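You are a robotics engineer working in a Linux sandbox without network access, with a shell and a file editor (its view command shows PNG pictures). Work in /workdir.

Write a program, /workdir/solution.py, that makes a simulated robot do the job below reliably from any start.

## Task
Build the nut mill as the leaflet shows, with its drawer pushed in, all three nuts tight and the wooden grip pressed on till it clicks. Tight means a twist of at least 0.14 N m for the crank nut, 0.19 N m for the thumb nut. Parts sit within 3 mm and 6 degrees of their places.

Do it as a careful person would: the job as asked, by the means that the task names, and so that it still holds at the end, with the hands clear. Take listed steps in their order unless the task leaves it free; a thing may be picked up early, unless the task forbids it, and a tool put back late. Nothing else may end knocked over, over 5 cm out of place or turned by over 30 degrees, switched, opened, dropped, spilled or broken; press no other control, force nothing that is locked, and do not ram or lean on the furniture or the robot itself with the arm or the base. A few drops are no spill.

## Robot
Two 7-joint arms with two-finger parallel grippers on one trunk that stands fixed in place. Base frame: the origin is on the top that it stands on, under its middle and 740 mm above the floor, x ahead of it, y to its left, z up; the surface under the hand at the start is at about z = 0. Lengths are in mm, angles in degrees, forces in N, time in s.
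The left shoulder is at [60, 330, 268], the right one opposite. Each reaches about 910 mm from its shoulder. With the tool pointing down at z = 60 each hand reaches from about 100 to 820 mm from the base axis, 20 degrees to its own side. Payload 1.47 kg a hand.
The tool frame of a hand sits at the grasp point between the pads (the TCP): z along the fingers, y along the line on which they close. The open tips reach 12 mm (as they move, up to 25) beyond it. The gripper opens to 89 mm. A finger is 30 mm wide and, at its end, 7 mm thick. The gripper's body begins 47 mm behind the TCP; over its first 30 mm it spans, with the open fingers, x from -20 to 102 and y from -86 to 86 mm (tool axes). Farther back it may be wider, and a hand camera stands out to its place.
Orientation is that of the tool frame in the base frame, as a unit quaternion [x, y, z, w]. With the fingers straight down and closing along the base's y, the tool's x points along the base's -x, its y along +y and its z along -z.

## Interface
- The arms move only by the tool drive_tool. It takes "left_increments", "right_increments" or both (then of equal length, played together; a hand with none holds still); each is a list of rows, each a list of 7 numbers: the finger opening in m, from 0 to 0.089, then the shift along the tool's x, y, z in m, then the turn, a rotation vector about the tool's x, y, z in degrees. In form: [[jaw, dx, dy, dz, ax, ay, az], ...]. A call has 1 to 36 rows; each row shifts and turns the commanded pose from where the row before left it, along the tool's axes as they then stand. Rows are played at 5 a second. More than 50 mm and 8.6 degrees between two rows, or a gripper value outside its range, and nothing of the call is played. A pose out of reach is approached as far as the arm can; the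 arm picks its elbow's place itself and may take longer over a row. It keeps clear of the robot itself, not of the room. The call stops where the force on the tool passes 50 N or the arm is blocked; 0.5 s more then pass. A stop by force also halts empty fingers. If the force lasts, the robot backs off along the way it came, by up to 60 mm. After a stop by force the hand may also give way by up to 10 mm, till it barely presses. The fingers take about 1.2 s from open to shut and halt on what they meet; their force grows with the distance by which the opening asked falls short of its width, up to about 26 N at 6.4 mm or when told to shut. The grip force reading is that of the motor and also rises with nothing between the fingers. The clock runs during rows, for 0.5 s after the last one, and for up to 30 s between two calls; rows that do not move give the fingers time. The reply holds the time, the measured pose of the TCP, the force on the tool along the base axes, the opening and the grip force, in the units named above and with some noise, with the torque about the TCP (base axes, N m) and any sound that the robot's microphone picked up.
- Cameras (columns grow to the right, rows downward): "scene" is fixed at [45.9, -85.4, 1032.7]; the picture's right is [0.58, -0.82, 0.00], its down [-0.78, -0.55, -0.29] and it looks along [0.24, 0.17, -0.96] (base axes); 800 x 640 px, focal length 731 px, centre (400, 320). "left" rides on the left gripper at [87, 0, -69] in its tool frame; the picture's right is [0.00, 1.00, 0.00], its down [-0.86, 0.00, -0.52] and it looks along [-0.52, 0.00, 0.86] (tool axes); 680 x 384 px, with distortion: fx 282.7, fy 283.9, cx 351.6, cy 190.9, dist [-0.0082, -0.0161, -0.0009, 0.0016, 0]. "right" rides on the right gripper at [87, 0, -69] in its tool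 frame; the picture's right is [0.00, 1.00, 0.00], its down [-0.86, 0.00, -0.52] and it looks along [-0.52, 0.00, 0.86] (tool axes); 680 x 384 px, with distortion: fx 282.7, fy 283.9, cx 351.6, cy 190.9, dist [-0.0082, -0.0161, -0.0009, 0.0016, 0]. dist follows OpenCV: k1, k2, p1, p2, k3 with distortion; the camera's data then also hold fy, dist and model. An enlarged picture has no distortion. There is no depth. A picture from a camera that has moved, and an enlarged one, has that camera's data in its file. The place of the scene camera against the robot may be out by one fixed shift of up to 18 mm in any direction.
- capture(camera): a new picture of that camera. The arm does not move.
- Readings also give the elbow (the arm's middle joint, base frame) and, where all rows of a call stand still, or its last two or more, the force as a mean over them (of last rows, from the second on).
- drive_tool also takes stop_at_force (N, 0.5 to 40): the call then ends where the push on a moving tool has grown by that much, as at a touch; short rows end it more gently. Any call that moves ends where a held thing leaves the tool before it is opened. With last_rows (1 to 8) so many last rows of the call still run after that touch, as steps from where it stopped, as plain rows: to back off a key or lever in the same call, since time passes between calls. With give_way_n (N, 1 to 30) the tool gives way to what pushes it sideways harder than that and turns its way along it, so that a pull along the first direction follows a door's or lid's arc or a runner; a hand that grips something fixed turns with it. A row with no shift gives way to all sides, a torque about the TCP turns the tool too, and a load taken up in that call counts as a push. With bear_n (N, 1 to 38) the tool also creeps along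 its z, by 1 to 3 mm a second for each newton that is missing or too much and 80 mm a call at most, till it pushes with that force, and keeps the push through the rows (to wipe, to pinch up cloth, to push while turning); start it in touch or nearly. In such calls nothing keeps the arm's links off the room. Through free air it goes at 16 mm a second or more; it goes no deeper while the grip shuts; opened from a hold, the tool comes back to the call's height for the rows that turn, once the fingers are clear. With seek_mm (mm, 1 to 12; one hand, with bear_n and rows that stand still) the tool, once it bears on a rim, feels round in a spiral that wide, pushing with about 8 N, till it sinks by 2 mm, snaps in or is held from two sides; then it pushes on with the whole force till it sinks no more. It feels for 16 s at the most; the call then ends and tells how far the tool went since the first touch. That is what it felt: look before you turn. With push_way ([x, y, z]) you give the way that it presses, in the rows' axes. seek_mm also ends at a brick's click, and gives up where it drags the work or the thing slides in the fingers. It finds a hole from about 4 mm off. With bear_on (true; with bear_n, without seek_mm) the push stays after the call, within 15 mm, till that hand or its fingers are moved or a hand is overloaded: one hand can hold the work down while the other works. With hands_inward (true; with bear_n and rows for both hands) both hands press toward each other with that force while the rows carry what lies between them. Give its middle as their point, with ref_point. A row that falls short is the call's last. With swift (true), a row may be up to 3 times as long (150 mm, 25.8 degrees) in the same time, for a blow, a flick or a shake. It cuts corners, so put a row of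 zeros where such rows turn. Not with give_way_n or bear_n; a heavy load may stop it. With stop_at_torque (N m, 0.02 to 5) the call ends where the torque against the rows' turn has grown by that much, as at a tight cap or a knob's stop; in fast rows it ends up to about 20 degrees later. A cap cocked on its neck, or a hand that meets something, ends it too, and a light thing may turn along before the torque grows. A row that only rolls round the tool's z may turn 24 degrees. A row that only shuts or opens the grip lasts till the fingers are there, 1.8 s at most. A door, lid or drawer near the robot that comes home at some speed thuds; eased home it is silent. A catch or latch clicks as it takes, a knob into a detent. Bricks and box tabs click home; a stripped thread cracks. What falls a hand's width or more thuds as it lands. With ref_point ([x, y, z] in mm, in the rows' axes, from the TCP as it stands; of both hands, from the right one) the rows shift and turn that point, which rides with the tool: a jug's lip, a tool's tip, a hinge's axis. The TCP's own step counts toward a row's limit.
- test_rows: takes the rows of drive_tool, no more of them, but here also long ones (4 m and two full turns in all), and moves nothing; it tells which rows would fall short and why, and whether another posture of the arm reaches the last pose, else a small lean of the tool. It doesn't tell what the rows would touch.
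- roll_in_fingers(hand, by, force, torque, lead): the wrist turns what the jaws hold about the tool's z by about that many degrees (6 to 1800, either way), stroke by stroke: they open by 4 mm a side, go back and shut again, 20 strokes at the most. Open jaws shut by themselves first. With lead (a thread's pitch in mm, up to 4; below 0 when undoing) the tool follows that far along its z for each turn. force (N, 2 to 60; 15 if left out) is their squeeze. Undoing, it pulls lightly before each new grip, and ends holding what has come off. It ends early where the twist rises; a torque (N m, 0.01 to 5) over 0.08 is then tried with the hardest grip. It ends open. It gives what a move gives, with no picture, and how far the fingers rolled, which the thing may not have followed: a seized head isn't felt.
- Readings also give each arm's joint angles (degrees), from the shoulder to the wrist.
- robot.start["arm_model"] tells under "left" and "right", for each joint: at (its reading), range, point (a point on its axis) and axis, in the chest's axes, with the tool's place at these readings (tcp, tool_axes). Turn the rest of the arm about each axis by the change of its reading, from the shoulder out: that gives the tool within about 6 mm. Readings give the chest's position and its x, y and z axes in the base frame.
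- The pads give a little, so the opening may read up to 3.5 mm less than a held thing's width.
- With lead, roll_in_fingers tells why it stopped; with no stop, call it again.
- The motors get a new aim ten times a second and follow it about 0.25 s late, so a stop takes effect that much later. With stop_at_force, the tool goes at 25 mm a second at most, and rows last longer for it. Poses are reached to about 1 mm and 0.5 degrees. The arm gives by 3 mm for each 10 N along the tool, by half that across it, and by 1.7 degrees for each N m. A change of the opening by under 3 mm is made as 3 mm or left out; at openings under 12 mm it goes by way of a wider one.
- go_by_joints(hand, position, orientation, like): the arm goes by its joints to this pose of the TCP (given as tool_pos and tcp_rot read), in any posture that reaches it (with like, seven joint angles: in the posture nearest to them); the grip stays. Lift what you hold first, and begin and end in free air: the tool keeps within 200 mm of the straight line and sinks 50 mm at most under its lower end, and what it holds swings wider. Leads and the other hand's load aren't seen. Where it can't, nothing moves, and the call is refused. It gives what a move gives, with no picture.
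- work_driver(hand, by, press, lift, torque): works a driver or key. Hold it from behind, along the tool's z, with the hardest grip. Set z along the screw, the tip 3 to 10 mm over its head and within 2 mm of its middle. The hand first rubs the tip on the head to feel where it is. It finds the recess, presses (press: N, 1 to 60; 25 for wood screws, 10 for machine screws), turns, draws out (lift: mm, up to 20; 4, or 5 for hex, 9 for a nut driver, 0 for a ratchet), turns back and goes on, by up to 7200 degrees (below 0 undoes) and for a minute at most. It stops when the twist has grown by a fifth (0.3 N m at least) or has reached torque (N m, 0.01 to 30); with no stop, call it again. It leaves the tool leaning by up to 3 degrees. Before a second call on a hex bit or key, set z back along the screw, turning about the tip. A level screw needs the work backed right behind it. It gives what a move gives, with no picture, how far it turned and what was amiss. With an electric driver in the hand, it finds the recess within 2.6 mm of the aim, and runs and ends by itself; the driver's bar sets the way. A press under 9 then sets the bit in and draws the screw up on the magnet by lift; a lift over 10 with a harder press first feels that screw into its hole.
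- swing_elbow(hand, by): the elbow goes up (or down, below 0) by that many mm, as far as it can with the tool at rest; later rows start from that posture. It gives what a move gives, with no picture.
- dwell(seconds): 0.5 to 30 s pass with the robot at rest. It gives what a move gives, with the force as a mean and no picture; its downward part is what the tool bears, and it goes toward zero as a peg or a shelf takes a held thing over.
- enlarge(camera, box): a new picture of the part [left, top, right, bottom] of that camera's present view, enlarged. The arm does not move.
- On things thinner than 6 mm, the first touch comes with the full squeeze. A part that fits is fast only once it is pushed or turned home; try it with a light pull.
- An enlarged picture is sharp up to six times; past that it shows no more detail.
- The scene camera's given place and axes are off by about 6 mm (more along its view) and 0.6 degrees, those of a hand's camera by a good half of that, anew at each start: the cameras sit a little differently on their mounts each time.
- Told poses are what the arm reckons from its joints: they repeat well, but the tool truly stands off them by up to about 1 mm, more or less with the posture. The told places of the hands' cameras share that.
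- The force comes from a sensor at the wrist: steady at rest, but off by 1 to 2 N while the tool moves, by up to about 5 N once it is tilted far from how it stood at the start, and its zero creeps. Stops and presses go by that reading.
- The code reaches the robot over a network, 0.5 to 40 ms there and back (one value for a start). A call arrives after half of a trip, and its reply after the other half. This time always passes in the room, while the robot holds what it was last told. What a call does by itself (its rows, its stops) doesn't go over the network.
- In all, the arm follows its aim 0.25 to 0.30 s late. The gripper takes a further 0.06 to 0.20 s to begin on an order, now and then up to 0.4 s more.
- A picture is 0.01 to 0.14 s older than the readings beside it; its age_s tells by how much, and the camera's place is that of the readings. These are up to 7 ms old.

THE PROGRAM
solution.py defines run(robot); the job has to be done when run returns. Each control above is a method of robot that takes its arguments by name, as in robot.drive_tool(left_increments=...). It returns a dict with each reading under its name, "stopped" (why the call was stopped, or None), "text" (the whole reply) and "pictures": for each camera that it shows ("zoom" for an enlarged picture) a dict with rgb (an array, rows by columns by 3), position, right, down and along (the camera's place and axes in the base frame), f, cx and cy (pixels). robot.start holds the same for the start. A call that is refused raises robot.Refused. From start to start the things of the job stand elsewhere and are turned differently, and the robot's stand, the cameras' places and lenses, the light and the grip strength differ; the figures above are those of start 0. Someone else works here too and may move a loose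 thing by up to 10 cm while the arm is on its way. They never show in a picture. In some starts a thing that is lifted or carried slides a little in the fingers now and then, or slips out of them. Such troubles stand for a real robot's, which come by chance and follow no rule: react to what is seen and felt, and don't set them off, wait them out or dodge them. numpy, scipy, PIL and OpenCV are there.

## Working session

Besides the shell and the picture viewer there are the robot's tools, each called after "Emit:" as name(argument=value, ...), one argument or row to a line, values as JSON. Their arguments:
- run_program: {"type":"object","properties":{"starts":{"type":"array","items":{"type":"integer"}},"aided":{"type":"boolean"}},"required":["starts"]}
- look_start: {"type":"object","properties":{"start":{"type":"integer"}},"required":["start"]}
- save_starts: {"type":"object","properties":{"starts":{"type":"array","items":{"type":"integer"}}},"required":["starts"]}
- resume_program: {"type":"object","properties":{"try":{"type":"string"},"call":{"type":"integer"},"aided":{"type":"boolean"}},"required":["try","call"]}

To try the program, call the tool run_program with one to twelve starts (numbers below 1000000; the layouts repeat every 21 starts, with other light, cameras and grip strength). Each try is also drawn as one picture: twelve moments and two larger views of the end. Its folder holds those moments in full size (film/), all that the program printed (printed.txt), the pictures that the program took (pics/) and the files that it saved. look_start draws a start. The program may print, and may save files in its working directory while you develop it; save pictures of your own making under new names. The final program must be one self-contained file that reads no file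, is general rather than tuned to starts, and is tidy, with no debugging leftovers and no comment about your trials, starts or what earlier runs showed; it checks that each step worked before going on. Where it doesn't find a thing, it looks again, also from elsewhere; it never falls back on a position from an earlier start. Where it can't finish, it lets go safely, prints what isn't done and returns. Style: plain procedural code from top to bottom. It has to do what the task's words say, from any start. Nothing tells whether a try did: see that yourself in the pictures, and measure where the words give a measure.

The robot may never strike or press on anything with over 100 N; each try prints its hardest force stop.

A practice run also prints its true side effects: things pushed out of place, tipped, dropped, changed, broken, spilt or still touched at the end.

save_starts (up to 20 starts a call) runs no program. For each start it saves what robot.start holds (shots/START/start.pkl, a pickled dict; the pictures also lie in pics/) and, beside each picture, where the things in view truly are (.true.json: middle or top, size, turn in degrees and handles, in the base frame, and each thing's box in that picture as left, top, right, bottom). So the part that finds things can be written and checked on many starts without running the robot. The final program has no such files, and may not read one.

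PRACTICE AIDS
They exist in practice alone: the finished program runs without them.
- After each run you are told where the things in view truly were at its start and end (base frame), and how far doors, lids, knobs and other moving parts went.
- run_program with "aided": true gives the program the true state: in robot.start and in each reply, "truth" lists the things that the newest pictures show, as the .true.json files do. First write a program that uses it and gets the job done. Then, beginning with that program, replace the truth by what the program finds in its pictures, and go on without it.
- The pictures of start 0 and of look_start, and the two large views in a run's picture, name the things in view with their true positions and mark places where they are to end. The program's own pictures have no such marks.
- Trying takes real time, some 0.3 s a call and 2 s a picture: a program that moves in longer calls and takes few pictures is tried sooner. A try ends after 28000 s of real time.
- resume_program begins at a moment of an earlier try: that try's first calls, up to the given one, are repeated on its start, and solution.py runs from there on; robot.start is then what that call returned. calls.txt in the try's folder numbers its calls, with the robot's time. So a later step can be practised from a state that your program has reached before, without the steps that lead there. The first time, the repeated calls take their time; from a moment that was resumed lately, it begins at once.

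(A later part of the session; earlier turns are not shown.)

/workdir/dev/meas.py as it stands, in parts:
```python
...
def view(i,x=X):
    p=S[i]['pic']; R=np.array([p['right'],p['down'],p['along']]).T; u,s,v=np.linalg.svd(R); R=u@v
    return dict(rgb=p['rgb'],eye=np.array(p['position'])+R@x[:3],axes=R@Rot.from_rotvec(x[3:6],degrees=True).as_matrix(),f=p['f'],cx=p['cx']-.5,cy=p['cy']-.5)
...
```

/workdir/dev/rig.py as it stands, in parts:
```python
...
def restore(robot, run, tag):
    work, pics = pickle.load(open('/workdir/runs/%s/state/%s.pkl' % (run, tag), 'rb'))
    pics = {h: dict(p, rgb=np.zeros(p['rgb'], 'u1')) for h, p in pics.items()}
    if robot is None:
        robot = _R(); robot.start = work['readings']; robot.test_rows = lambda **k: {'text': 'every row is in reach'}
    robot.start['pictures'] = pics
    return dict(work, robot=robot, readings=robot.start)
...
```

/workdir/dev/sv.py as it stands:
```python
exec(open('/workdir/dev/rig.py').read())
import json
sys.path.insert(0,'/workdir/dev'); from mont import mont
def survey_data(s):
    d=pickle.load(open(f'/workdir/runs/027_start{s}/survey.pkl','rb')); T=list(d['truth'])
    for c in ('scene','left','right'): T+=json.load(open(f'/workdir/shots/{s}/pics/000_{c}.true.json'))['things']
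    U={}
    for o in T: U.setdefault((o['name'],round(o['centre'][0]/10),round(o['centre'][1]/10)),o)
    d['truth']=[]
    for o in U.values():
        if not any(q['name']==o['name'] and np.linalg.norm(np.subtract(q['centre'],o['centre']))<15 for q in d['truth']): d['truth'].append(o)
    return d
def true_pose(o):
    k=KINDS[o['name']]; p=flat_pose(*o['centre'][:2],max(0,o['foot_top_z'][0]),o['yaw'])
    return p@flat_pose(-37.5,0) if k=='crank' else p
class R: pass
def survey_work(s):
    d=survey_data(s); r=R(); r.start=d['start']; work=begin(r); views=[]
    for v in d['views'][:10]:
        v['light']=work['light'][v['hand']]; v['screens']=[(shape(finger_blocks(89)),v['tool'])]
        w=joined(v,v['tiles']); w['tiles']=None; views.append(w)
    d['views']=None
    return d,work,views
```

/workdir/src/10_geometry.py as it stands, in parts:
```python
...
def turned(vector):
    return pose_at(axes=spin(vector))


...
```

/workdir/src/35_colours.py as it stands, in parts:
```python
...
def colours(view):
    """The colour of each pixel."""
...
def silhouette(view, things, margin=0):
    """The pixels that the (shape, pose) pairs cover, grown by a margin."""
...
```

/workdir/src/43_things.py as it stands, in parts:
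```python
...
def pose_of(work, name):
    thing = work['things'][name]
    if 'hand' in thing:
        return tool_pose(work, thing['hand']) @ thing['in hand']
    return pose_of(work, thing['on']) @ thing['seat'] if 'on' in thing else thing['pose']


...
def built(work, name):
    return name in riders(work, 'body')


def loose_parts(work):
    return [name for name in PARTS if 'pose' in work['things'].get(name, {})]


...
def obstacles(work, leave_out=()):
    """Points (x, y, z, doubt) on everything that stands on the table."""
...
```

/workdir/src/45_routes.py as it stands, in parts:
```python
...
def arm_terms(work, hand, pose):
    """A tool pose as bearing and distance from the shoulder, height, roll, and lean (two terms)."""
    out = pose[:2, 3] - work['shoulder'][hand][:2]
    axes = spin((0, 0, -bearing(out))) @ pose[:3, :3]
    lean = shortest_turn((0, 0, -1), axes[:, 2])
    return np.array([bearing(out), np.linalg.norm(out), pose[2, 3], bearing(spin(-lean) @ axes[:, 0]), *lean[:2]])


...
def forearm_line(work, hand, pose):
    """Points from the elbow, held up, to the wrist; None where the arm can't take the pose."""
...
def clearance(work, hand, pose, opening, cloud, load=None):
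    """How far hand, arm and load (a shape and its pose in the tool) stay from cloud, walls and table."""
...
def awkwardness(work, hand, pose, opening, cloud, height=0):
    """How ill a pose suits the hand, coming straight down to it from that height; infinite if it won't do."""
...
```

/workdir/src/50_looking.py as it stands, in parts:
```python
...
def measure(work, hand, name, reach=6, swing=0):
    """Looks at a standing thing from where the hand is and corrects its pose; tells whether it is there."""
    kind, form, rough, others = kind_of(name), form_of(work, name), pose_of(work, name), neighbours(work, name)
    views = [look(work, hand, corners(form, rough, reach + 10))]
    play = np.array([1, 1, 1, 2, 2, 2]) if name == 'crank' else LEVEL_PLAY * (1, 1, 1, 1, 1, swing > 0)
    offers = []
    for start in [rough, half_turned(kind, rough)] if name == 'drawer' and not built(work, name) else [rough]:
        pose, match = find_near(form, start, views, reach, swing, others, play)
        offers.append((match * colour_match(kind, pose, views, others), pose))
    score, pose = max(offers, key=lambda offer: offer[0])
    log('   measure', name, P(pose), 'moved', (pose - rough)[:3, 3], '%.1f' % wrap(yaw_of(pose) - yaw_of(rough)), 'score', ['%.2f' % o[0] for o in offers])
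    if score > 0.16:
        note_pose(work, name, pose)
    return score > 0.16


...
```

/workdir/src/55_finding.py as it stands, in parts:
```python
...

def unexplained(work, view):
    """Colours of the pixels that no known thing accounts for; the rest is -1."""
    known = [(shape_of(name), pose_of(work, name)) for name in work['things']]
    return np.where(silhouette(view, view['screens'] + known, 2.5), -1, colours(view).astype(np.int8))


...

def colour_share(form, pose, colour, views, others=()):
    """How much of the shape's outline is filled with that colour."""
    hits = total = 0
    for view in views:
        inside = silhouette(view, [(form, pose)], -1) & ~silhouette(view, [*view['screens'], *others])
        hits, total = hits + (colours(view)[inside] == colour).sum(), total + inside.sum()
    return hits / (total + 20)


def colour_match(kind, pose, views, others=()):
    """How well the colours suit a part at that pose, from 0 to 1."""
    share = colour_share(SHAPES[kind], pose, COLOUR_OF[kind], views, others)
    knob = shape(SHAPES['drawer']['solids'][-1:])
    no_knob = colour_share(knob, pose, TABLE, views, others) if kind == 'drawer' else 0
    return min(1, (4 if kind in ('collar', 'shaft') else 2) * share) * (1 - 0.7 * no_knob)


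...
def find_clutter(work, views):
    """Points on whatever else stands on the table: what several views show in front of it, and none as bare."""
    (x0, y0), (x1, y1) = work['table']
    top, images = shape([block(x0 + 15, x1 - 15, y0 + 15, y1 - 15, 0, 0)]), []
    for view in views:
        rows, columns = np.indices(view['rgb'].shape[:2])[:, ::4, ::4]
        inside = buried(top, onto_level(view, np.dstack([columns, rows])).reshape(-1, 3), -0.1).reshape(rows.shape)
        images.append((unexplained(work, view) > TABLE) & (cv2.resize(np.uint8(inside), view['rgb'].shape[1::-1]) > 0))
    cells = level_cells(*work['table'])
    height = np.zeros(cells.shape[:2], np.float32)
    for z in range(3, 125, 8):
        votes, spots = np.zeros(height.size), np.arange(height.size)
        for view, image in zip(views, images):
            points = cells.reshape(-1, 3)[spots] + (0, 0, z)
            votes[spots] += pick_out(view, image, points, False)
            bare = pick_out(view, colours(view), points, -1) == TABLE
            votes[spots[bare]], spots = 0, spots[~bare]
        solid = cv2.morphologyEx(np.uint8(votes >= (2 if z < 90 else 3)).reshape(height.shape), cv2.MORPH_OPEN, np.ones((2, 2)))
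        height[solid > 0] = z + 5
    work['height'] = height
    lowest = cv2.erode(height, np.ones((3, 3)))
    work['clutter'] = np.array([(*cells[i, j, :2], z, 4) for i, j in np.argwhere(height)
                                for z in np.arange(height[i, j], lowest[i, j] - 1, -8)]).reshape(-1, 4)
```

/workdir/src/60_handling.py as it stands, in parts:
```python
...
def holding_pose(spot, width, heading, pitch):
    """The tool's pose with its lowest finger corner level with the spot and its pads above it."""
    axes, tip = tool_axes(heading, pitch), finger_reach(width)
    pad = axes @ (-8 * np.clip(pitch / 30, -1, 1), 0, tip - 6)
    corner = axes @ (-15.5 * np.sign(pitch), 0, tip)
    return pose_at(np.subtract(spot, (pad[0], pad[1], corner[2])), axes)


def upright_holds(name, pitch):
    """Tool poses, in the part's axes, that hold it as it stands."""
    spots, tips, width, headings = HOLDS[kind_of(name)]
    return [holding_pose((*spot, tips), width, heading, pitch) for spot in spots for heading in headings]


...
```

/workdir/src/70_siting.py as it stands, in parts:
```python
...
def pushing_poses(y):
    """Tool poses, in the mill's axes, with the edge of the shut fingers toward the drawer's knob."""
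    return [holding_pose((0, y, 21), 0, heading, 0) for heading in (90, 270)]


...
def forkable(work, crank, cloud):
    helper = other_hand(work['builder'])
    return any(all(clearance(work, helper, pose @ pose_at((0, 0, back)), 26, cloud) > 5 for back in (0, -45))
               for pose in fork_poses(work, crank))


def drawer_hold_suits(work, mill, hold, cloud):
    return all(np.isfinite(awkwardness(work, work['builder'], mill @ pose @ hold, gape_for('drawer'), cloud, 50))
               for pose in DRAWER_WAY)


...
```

```bash
cd /workdir; python - <<'E'
s=open('src/55_finding.py').read()
s=s.replace("def colour_share(form, pose, colour, views, others=()):","def colour_share(form, pose, colour, views):").replace("~silhouette(view, [*view['screens'], *others])","~silhouette(view, view['screens'])")
s=s.replace("def colour_match(kind, pose, views, others=()):","def colour_match(kind, pose, views):").replace("COLOUR_OF[kind], views, others)","COLOUR_OF[kind], views)").replace("TABLE, views, others)","TABLE, views)").replace("colour_match(kind, pose, views, others)","colour_match(kind, pose, views)")
s=s.replace('''def unexplained(work, view):
    """Colours of the pixels that no known thing accounts for; the rest is -1."""''','''def unexplained(work, view, margin=2.5):
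    """Colours of the pixels that no known thing accounts for; the rest is -1."""''').replace("+ known, 2.5)","+ known, margin)")
s=s.replace("""        images.append((unexplained(work, view) > TABLE) & (""","""        shadows = (colours(view) == DARK) & (unexplained(work, view, 14) < 0)
        images.append((unexplained(work, view, 4) > TABLE) & ~shadows & (""")
open('src/55_finding.py','w').write(s)
s=open('src/50_looking.py').read()
s=s.replace("match * colour_match(kind, pose, views, others), pose","match * (built(work, name) or colour_match(kind, pose, views)), pose")
open('src/50_looking.py','w').write(s)
E
cat > /tmp/a.py <<'E'
exec(open('/workdir/dev/sv.py').read())
for s in (2,6):
    work=restore(None,'../data/off%d'%s,'survey'); hand='left'
    cloud=obstacles(work,['body',*loose_parts(work)]); mill=pose_of(work,'body')
    nuts = [mill @ holding_pose((x, 0, 138), 26, heading, 0) for x in (-POST_X, POST_X) for heading in range(0, 360, 45)]
    print([drawer_hold_suits(work, mill, hold, cloud) for hold in upright_holds('drawer', 0)],[awkwardness(work, hand, mill @ pose, 0, cloud, 50) for pose in pushing_poses(-140)],min(clearance(work, hand, pose, 35, cloud) for pose in nuts),[forkable(work, mill @ turned((0, 0, yaw)), cloud) for yaw in range(0, 360, 45)])
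    for hold in upright_holds('drawer', 0):
        for p in DRAWER_WAY: print(arm_terms(work,hand,mill@p@hold),clearance(work,hand,mill@p@hold,63,cloud),forearm_line(work,hand,mill@p@hold) is None)
E
python /tmp/a.py
```

```text
[False, False] [inf, inf] 25.0 [True, False, False, False, False, False, True, True]
[ 24.1 221.8  48.8 -11.9   0.    0. ] -11.393788796422896 False
[ 22.  269.   48.8  -9.8   0.    0. ] 22.30339457935014 False
[ 24.1 221.8  48.8 168.1   0.    0. ] -11.393788796422896 False
[ 22.  269.   48.8 170.2   0.    0. ] 22.30339457935014 False
[False, False] [inf, inf] 25.0 [True, False, False, False, False, False, True, True]
[  6.2 212.5  48.8  -8.5  -0.    0. ] -inf True
[  4.7 260.   48.8  -6.9  -0.    0. ] 15.224617197814851 False
[  6.2 212.5  48.8 171.5  -0.    0. ] -inf True
[  4.7 260.   48.8 173.1  -0.    0. ] 15.224617197814851 False
```

```bash
cd /workdir; ls; wc -l src/* dev/*; cat solution.py | head -20
```

```text
data
dev
pics
runs
shots
solution.py
src
start0
       9 src/00_head.py
      73 src/10_geometry.py
     142 src/20_shapes.py
     131 src/25_parts.py
     145 src/30_fitting.py
      57 src/35_colours.py
     102 src/40_hands.py
      56 src/43_things.py
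     189 src/45_routes.py
     141 src/50_looking.py
     227 src/55_finding.py
     112 src/58_survey.py
     217 src/60_handling.py
     178 src/70_siting.py
     357 src/80_steps.py
       0 dev/__pycache__
      13 dev/aid10.py
      34 dev/ba.py
      71 dev/base0.py
       1 dev/cal10.npy
      17 dev/dims.py
      20 dev/exp.py
   14785 dev/l0.png
   16351 dev/l1.png
       4 dev/lg.sh
    3324 dev/m.png
    1396 dev/m0.png
      26 dev/m2.py
    1615 dev/m5.png
      19 dev/meas.py
      15 dev/mont.py
      21 dev/ov.py
   12232 dev/ov0.png
   13032 dev/ov1.png
   11853 dev/ov2.png
   15914 dev/ov3.png
   11690 dev/ov4.png
      59 dev/rig.py
      23 dev/sv.py
      30 dev/t2.py
      16 dev/t3.py
      14 dev/vw.py
  104711 total
exec(open('/workdir/dev/rig.py').read()); exec(open('/workdir/dev/exp.py').read())
def run(robot):
    work=restore(robot,'014_start10','cleared'); L='left'; T=work['things']
    log({n:t['pose'][:2,3].round().tolist() for n,t in T.items()})
    def drag(side,vec):
        b=T['body']['pose']; post=carry(b,(side*58,0,80)); cloud=obstacles(work)
        gs=[holding_pose(post,8,bearing(vec)+a,0) for a in (90,-90)]
        g=ranked(gs,lambda g:awkwardness(work,L,g,20,cloud,80))[0]
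        work['jaw'][L]=20; assert travel(work,L,shifted(g,80*UP))
        measure(work,L,'body',6,5); b=T['body']['pose']; g=shifted(g,carry(b,(side*58,0,80))-post)
        settle(work,L,shifted(g,70*UP),.5); log('short',descend(work,L,g,5)); set_jaw(work,L,0); show(work,L,'gripped')
        for k in (1,2):
            log(go_straight(work,L,shifted(g,np.r_[vec,0]*k/2),5)); show(work,L,'dragged')
        set_jaw(work,L,20); show(work,L,'open'); rise(work,L,80)
        r=carry(b,(side*58,0,0))[:2]-b[:2,3]
        T['body']['pose']=shifted(b,np.r_[vec,0]*.75)
        v=look(work,L,corners(SHAPES['body'],T['body']['pose'],30))
        p,m=find_near(SHAPES['body'],T['body']['pose'],[v],25,30); T['body']['pose']=p
        log('DRAG',side,vec,'from',P(b),'to',P(p),m,'post moved',carry(p,(side*58,0,0))-carry(b,(side*58,0,0)))
    def go():wc: dev/__pycache__: Is a directory
```

```bash
cd /workdir; cat src/00_head.py src/10_geometry.py src/20_shapes.py src/25_parts.py
```

```text
"""Builds the nut mill."""

from functools import partial

import cv2
import numpy as np
from scipy.spatial.transform import Rotation


# ---------------------------------------------------------------------------------------------
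# Poses (4 x 4 matrices; mm and degrees)
# ---------------------------------------------------------------------------------------------

UP = np.array([0, 0, 1.0])


def wrap(angle):
    return (angle + 180) % 360 - 180


def spin(vector):
    """Rotation matrix of a rotation vector."""
    return cv2.Rodrigues(np.radians(np.asarray(vector, float)))[0]


def spin_of(matrix):
    """Rotation vector of a rotation matrix."""
    return Rotation.from_matrix(matrix).as_rotvec(degrees=True)


def pose_at(place=(0, 0, 0), axes=np.eye(3)):
    pose = np.eye(4)
    pose[:3, :3], pose[:3, 3] = axes, place
    return pose


def flat_pose(x, y, z=0, yaw=0):
    return pose_at((x, y, z), spin((0, 0, yaw)))


def turned(vector):
    return pose_at(axes=spin(vector))


def inverse(pose):
    return pose_at(-pose[:3, :3].T @ pose[:3, 3], pose[:3, :3].T)


def shifted(pose, shift):
    """The pose moved along the base's axes."""
    return pose_at(pose[:3, 3] + shift, pose[:3, :3])


def carry(pose, points):
    return np.asarray(points, float) @ pose[:3, :3].T + pose[:3, 3]


def bearing(vector):
    return np.degrees(np.arctan2(vector[1], vector[0]))


def angle_between(a, b):
    return np.degrees(np.arctan2(np.linalg.norm(np.cross(a, b)), np.dot(a, b)))


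def shortest_turn(a, b):
    """Rotation vector that takes direction a to direction b."""
    axis = np.cross(a, b)
    return axis / max(np.linalg.norm(axis), 1e-9) * angle_between(a, b)


def gap_between(a, b):
    """Level distance between the origins of two poses."""
    return np.linalg.norm(a[:2, 3] - b[:2, 3])


def tilt_of(pose):
    return angle_between(pose[:3, 2], UP)


def yaw_of(pose):
    return bearing(pose[:3, 0])
# ---------------------------------------------------------------------------------------------
# Shapes: solids that hide things, and edges (point, tangent) that show in pictures
# ---------------------------------------------------------------------------------------------

def rim(radius, z, x=0, y=0):
    a = np.linspace(0, 2 * np.pi, int(np.clip(radius * 4, 24, 90)), endpoint=False)
    c, s, o = np.cos(a), np.sin(a), np.zeros_like(a)
    return np.c_[x + radius * c, y + radius * s, z + o, -s, c, o]


def seam(a, b):
    a, b = np.array(a, float), np.array(b, float)
    length = np.linalg.norm(b - a)
    count = int(np.clip(length / 2, 5, 40))
    points = a + np.outer(np.linspace(0.08, 0.92, count), b - a)
    return np.c_[points, np.tile((b - a) / length, (count, 1))]


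def frame(x0, x1, y0, y1, z):
    corners = [(x0, y0, z), (x1, y0, z), (x1, y1, z), (x0, y1, z)]
    return np.vstack([seam(corners[i - 1], corners[i]) for i in range(4)])


def block(x0, x1, y0, y1, z0, z1):
    return {'low': np.array([x0, y0, z0], float), 'high': np.array([x1, y1, z1], float)}


def lathe(outer, inner=None, x=0, y=0, outline=True):
    """A turned solid; its profiles are (radius, z) from the foot up."""
    outer = np.array(outer, float)
    radius = outer[:, 0].max()
    solid = block(x - radius, x + radius, y - radius, y + radius, outer[0, 1], outer[-1, 1])
    inner = np.array([(-1, 0)] if inner is None else inner, float)
    return dict(solid, outer=outer, inner=inner, axis=np.array([x, y]), outline=outline)


def shape(solids, edges=()):
    return {'solids': solids, 'edges': np.vstack([np.zeros((0, 6)), *edges]),
            'low': np.min([s['low'] for s in solids], 0),
            'high': np.max([s['high'] for s in solids], 0)}


def buried(form, points, skin=0.2):
    """Which points lie deeper than skin inside the shape."""
    inside = np.zeros(len(points), bool)
    near = np.flatnonzero(((points > form['low'] + skin) & (points < form['high'] - skin)).all(1))
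    for solid in form['solids']:
        p = points[near]
        hit = near[((p > solid['low'] + skin) & (p < solid['high'] - skin)).all(1)]
        if 'outer' in solid:
            p = points[hit]
            r = np.linalg.norm(p[:, :2] - solid['axis'], axis=1)
            outer, inner = (np.interp(p[:, 2], solid[k][:, 1], solid[k][:, 0]) for k in ('outer', 'inner'))
            hit = hit[(r < outer - skin) & (r > inner + skin)]
        inside[hit] = True
    return inside


def hidden(points, eye, things, skin=0.2):
    """Which points any of the (shape, pose) pairs hides from the eye."""
    covered = np.zeros(len(points), bool)
    for form, pose in things:
        back = inverse(pose)
        start = carry(back, points)
        way = carry(back, eye) - start
        way[np.abs(way) < 1e-9] = 1e-9
        a, b = (form['low'] + min(skin, 0) - start) / way, (form['high'] - min(skin, 0) - start) / way
        enter, leave = np.minimum(a, b).max(1).clip(0), np.maximum(a, b).min(1).clip(max=1)
        rays = np.flatnonzero((leave > enter) & ~covered)
        steps = enter[rays, None] + (leave - enter)[rays, None] * np.linspace(0.08, 1, 28) ** 2
        probes = start[rays, None] + steps[..., None] * way[rays, None]
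        covered[rays] = buried(form, probes.reshape(-1, 3), skin).reshape(steps.shape).any(1)
    return covered


def outlines(form, eye):
    """Edges along which the turned solids curve away from an eye (in the shape's axes)."""
    edges = []
    for solid in form['solids']:
        if solid.get('outline'):
            across = eye[:2] - solid['axis']
            for (r0, z0), (r1, z1) in zip(solid['outer'], solid['outer'][1:]):
                if z1 - z0 > 2:
                    lean = (r0 + (r1 - r0) / (z1 - z0) * (eye[2] - z0)) / np.linalg.norm(across)
                    for side in (-1, 1) if abs(lean) < 0.95 else ():
                        a = np.radians(bearing(across)) + side * np.arccos(lean)
                        way = np.array([np.cos(a), np.sin(a)])
                        edges.append(seam([*solid['axis'] + r0 * way, z0], [*solid['axis'] + r1 * way, z1]))
    return edges


def distance_to(form, points):
    """How far each point lies outside the shape (below zero: inside); hollows count as filled."""
    nearest = np.full(len(points), np.inf)
    for solid in form['solids']:
        beyond = np.maximum(solid['low'] - points, points - solid['high'])
        if 'outer' in solid:
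            radius = np.interp(points[:, 2], solid['outer'][:, 1], solid['outer'][:, 0])
            beyond = np.c_[np.linalg.norm(points[:, :2] - solid['axis'], axis=1) - radius, beyond[:, 2]]
        nearest = np.minimum(nearest, np.linalg.norm(beyond.clip(0), axis=1) + beyond.max(1).clip(max=0))
    return nearest


def spread(low, high, step):
    return np.linspace(low, high, int(np.ceil((high - low) / step)) + 1)


def surface(form):
    """Points all over the shape's surface."""
    if 'surface' not in form:
        points = []
        for solid in form['solids']:
            if 'outer' in solid:
                for z in spread(solid['low'][2], solid['high'][2], 4):
                    points.append(rim(np.interp(z, *solid['outer'].T[::-1]), z, *solid['axis'])[::2, :3])
            else:
                grid = np.stack(np.meshgrid(*map(spread, solid['low'], solid['high'], (6, 6, 6))), -1).reshape(-1, 3)
                points.append(grid[((grid == solid['low']) | (grid == solid['high'])).any(1)])
        form['surface'] = np.vstack(points)
    return form['surface']


def corners(form, pose, margin=0):
    low, high = form['low'] - margin, form['high'] + margin
    return carry(pose, [(x, y, z) for x in (low[0], high[0]) for y in (low[1], high[1]) for z in (low[2], high[2])])


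def extent(form, pose):
    """The least and the greatest coordinates that the shape reaches."""
    low, high = (np.array([solid[key] for solid in form['solids']]) for key in ('low', 'high'))
    middles, halves = carry(pose, (low + high) / 2), (high - low) / 2 @ np.abs(pose[:3, :3]).T
    return (middles - halves).min(0), (middles + halves).max(0)


def middle_of(form, pose):
    return carry(pose, (form['low'] + form['high']) / 2)


def resting(form, axes, place=(0, 0, 0)):
    """The pose with those axes that has the shape's middle over the place and its underside level with it."""
    pose = pose_at(axes=axes)
    return shifted(pose, np.subtract(place, (*middle_of(form, pose)[:2], carry(pose, surface(form))[:, 2].min())))
# ---------------------------------------------------------------------------------------------
# The mill's parts. Each has its origin under its middle, with z up as it is built in.
# ---------------------------------------------------------------------------------------------

POST_X = 58
CRANK_THROW = 76
PARTS = ('drawer', 'ring', 'shaft', 'hopper', 'spacer 1', 'spacer 2', 'bar', 'thumb nut 1', 'thumb nut 2',
         'bush', 'collar', 'crank', 'crank nut', 'grip')
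ROUND = ('ring', 'hopper', 'spacer', 'thumb nut', 'bush', 'collar', 'crank nut', 'grip')
TWO_FACED = ('spacer', 'bush', 'collar', 'bar')
ON_BOARD = {'bar': flat_pose(0, -3, 18), 'shaft': flat_pose(0, 42.3, 11)}


def kind_of(name):
    return name.rstrip(' 12')


def shape_of(name):
    return SHAPES[kind_of(name)]


def uprights(x0, x1, y0, y1, z0, z1):
    return np.vstack([seam((x, y, z0), (x, y, z1)) for x in (x0, x1) for y in (y0, y1)])


def box_edges(x0, x1, y0, y1, z0, z1):
    return np.vstack([frame(x0, x1, y0, y1, z0), frame(x0, x1, y0, y1, z1), uprights(x0, x1, y0, y1, z0, z1)])


def body_shape():
    """The posts stand along x; the drawer's slot opens toward -y."""
    solids = [block(-80, 80, -65.2, 65.2, 0, 6), block(-76, 76, -61, 61, 6, 9), block(-71.8, 71.8, -56.8, 56.8, 52, 63),
              block(-70, -29, -54, 54, 9, 52), block(29, 70, -54, 54, 9, 52), block(-30, 30, 34, 54, 9, 52),
              lathe([(30, 63), (30, 69.6)], [(25.7, 63), (25.7, 69.6)], outline=False)]
    edges = [frame(-80, 80, -65.2, 65.2, 6), frame(-71.8, 71.8, -56.8, 56.8, 63), rim(30, 69.6), rim(25.7, 69.6),
             rim(9.3, 63.5), rim(5.3, 63.5), rim(16.7, 63.5)]
    for x in (-POST_X, POST_X):
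        solids.append(lathe([(4, 63), (4, 144.6), (3, 145.8)], x=x))
        edges.append(rim(3, 145.8, x))
    return shape(solids, edges)


def drawer_shape():
    """The knob is at -y."""
    solids = [block(-27.3, 27.3, -33.7, 53.3, 0, 3), block(-27.3, 27.3, -33.7, -29, 0, 37),
              block(-27.3, 27.3, 49.4, 53.3, 0, 37), block(-27.3, -23.5, -33.7, 53.3, 0, 37),
              block(23.5, 27.3, -33.7, 53.3, 0, 37), block(-5.5, 5.5, -53.3, -41, 14.5, 25.5)]
    knob = [rim(7.8, y)[:, [0, 2, 1, 3, 5, 4]] + [0, 0, 20, 0, 0, 0] for y in (-52, -43.5)]
    knob += [seam((x, -52, 20), (x, -43.5, 20)) for x in (-7.8, 7.8)]
    return shape(solids, [box_edges(-27.3, 27.3, -33.7, 53.3, 0, 37), frame(-23.5, 23.5, -29, 49.4, 37), *knob])


def sleeve_shape(radius, height, bore, chamfer):
    body = lathe([(radius, 0), (radius, height)], [(bore, 0), (bore, height)])
    return shape([body], [rim(r, z) for r in (radius - chamfer, bore + 0.7) for z in (0, height)])


def nut_shape(radius):
    body = lathe([(radius - 0.25, 0), (radius - 0.25, 16), (radius - 2, 18)])
    return shape([body], [rim(radius - 2, 18), rim(radius - 0.25, 16), rim(radius - 0.25, 0), rim(4.5, 0)])


def ring_shape():
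    body = lathe([(24, 0), (24, 23), (22.9, 24)], [(15.5, 0), (20.4, 24)])
    return shape([body], [rim(22.9, 24), rim(20.4, 24), rim(24, 23), rim(15.5, 0), rim(24, 0)])


def hopper_shape():
    body = lathe([(26.3, 0), (26.3, 12), (42.3, 52)], [(24.3, 0), (24.3, 12), (40.7, 52)])
    return shape([body], [rim(42.3, 52), rim(40.7, 52), rim(24.3, 0), rim(26.3, 0)])


def shaft_shape():
    """The sides of its square face along x and y."""
    solids = [lathe([(4, 0), (4, 9)]), lathe([(14.5, 9), (6, 31.3)]), lathe([(5, 31.3), (5, 103.6)]),
              block(-3.3, 3.3, -3.3, 3.3, 103.6, 111), lathe([(3, 111), (3, 122.2), (2, 123.5)])]
    return shape(solids, [rim(14.5, 9), rim(6, 31.3), rim(5, 103.6), rim(2, 123.5),
                          frame(-3.3, 3.3, -3.3, 3.3, 111), uprights(-3.4, 3.4, -3.4, 3.4, 103.6, 111)])


def tip_shape():
    """The shaft's upper end, in the shaft's axes."""
    whole = shaft_shape()
    return shape([lathe([(5, 96), (5, 103.6)]), *whole['solids'][3:]], [whole['edges'][whole['edges'][:, 2] > 96]])


def bar_shape():
    holes = [rim(r, z, x) for r, x in ((4.6, -POST_X), (5.6, 0), (4.6, POST_X)) for z in (0, 9.7)]
    return shape([block(-71, 71, -12, 12, 0, 9.7)], [box_edges(-71, 71, -12, 12, 0, 9.7), *holes])


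def crank_shape():
    """The origin is under the square hole; the pin is at +x."""
    solids = [block(-11, 86, -10, 10, 0, 9.5), lathe([(4, 9.5), (4, 31), (3, 32)], x=CRANK_THROW)]
    holes = [frame(-3.8, 3.8, -3.8, 3.8, z) for z in (0, 9.5)]
    return shape(solids, [box_edges(-10.8, 85.8, -9.85, 9.85, 0, 9.5), *holes, rim(3, 32, CRANK_THROW)])


def grip_shape():
    body = lathe([(8, 0), (8.9, 8), (12, 17), (13, 27), (12, 34.3), (8, 40)])
    return shape([body], [rim(8, 0), rim(8, 40), rim(4.5, 0)])


def board_shape():
    """The bar lies along x on the rails; the shaft stands at +y."""
    solids, edges = [block(-90, 90, -62, 62, 0, 7.5)], [box_edges(-90, 90, -62, 62, 0, 7.5)]
    for x in (-30, 30):
        solids.append(block(x - 5, x + 5, -59.5, 16, 7.5, 18))
        edges.append(frame(x - 4.8, x + 4.8, -59.5, 16, 18))
    return shape(solids, edges)


def leaflet_shape():
    """A tent with its ridge along y and its print toward -x."""
    steps = [block(z / 3 - 90, 90 - z / 3, -209, 209, 0, z) for z in range(20, 270, 40)]
    foot, ridge = np.array([(-91, -210, 0), (-91, 210, 0)]), np.array([(0, -210, 270), (0, 210, 270)])
    form = shape(steps, [seam(*foot), seam(foot[0], ridge[0]), seam(foot[1], ridge[1])])
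    form['surface'] = np.array([(x, y, 270 - abs(x) * 270 / 91) for x in spread(-91, 91, 2.6) for y in spread(-210, 210, 8)])
    return form


SHAPES = {
    'body': body_shape(), 'drawer': drawer_shape(), 'ring': ring_shape(), 'shaft': shaft_shape(),
    'hopper': hopper_shape(), 'spacer': sleeve_shape(10, 60, 4.5, 0), 'bar': bar_shape(),
    'thumb nut': nut_shape(13), 'bush': sleeve_shape(12, 10, 5.5, 0.5), 'collar': sleeve_shape(13.8, 15, 5.5, 0.3),
    'crank': crank_shape(), 'crank nut': nut_shape(11), 'grip': grip_shape(), 'board': board_shape(),
    'leaflet': leaflet_shape(), 'arm base': shape([lathe([(65, 0), (65, 10), (48, 12), (48, 150), (62, 200), (62, 300)])]),
    'tip': tip_shape(),
    'post': shape([lathe([(4, 134), (4, 144.6), (3, 145.8)])], [rim(3, 145.8)]),
    'mast': shape([lathe([(53, 0), (53, 90)]), lathe([(34, 90), (34, 700)], x=-12)]),
}
```

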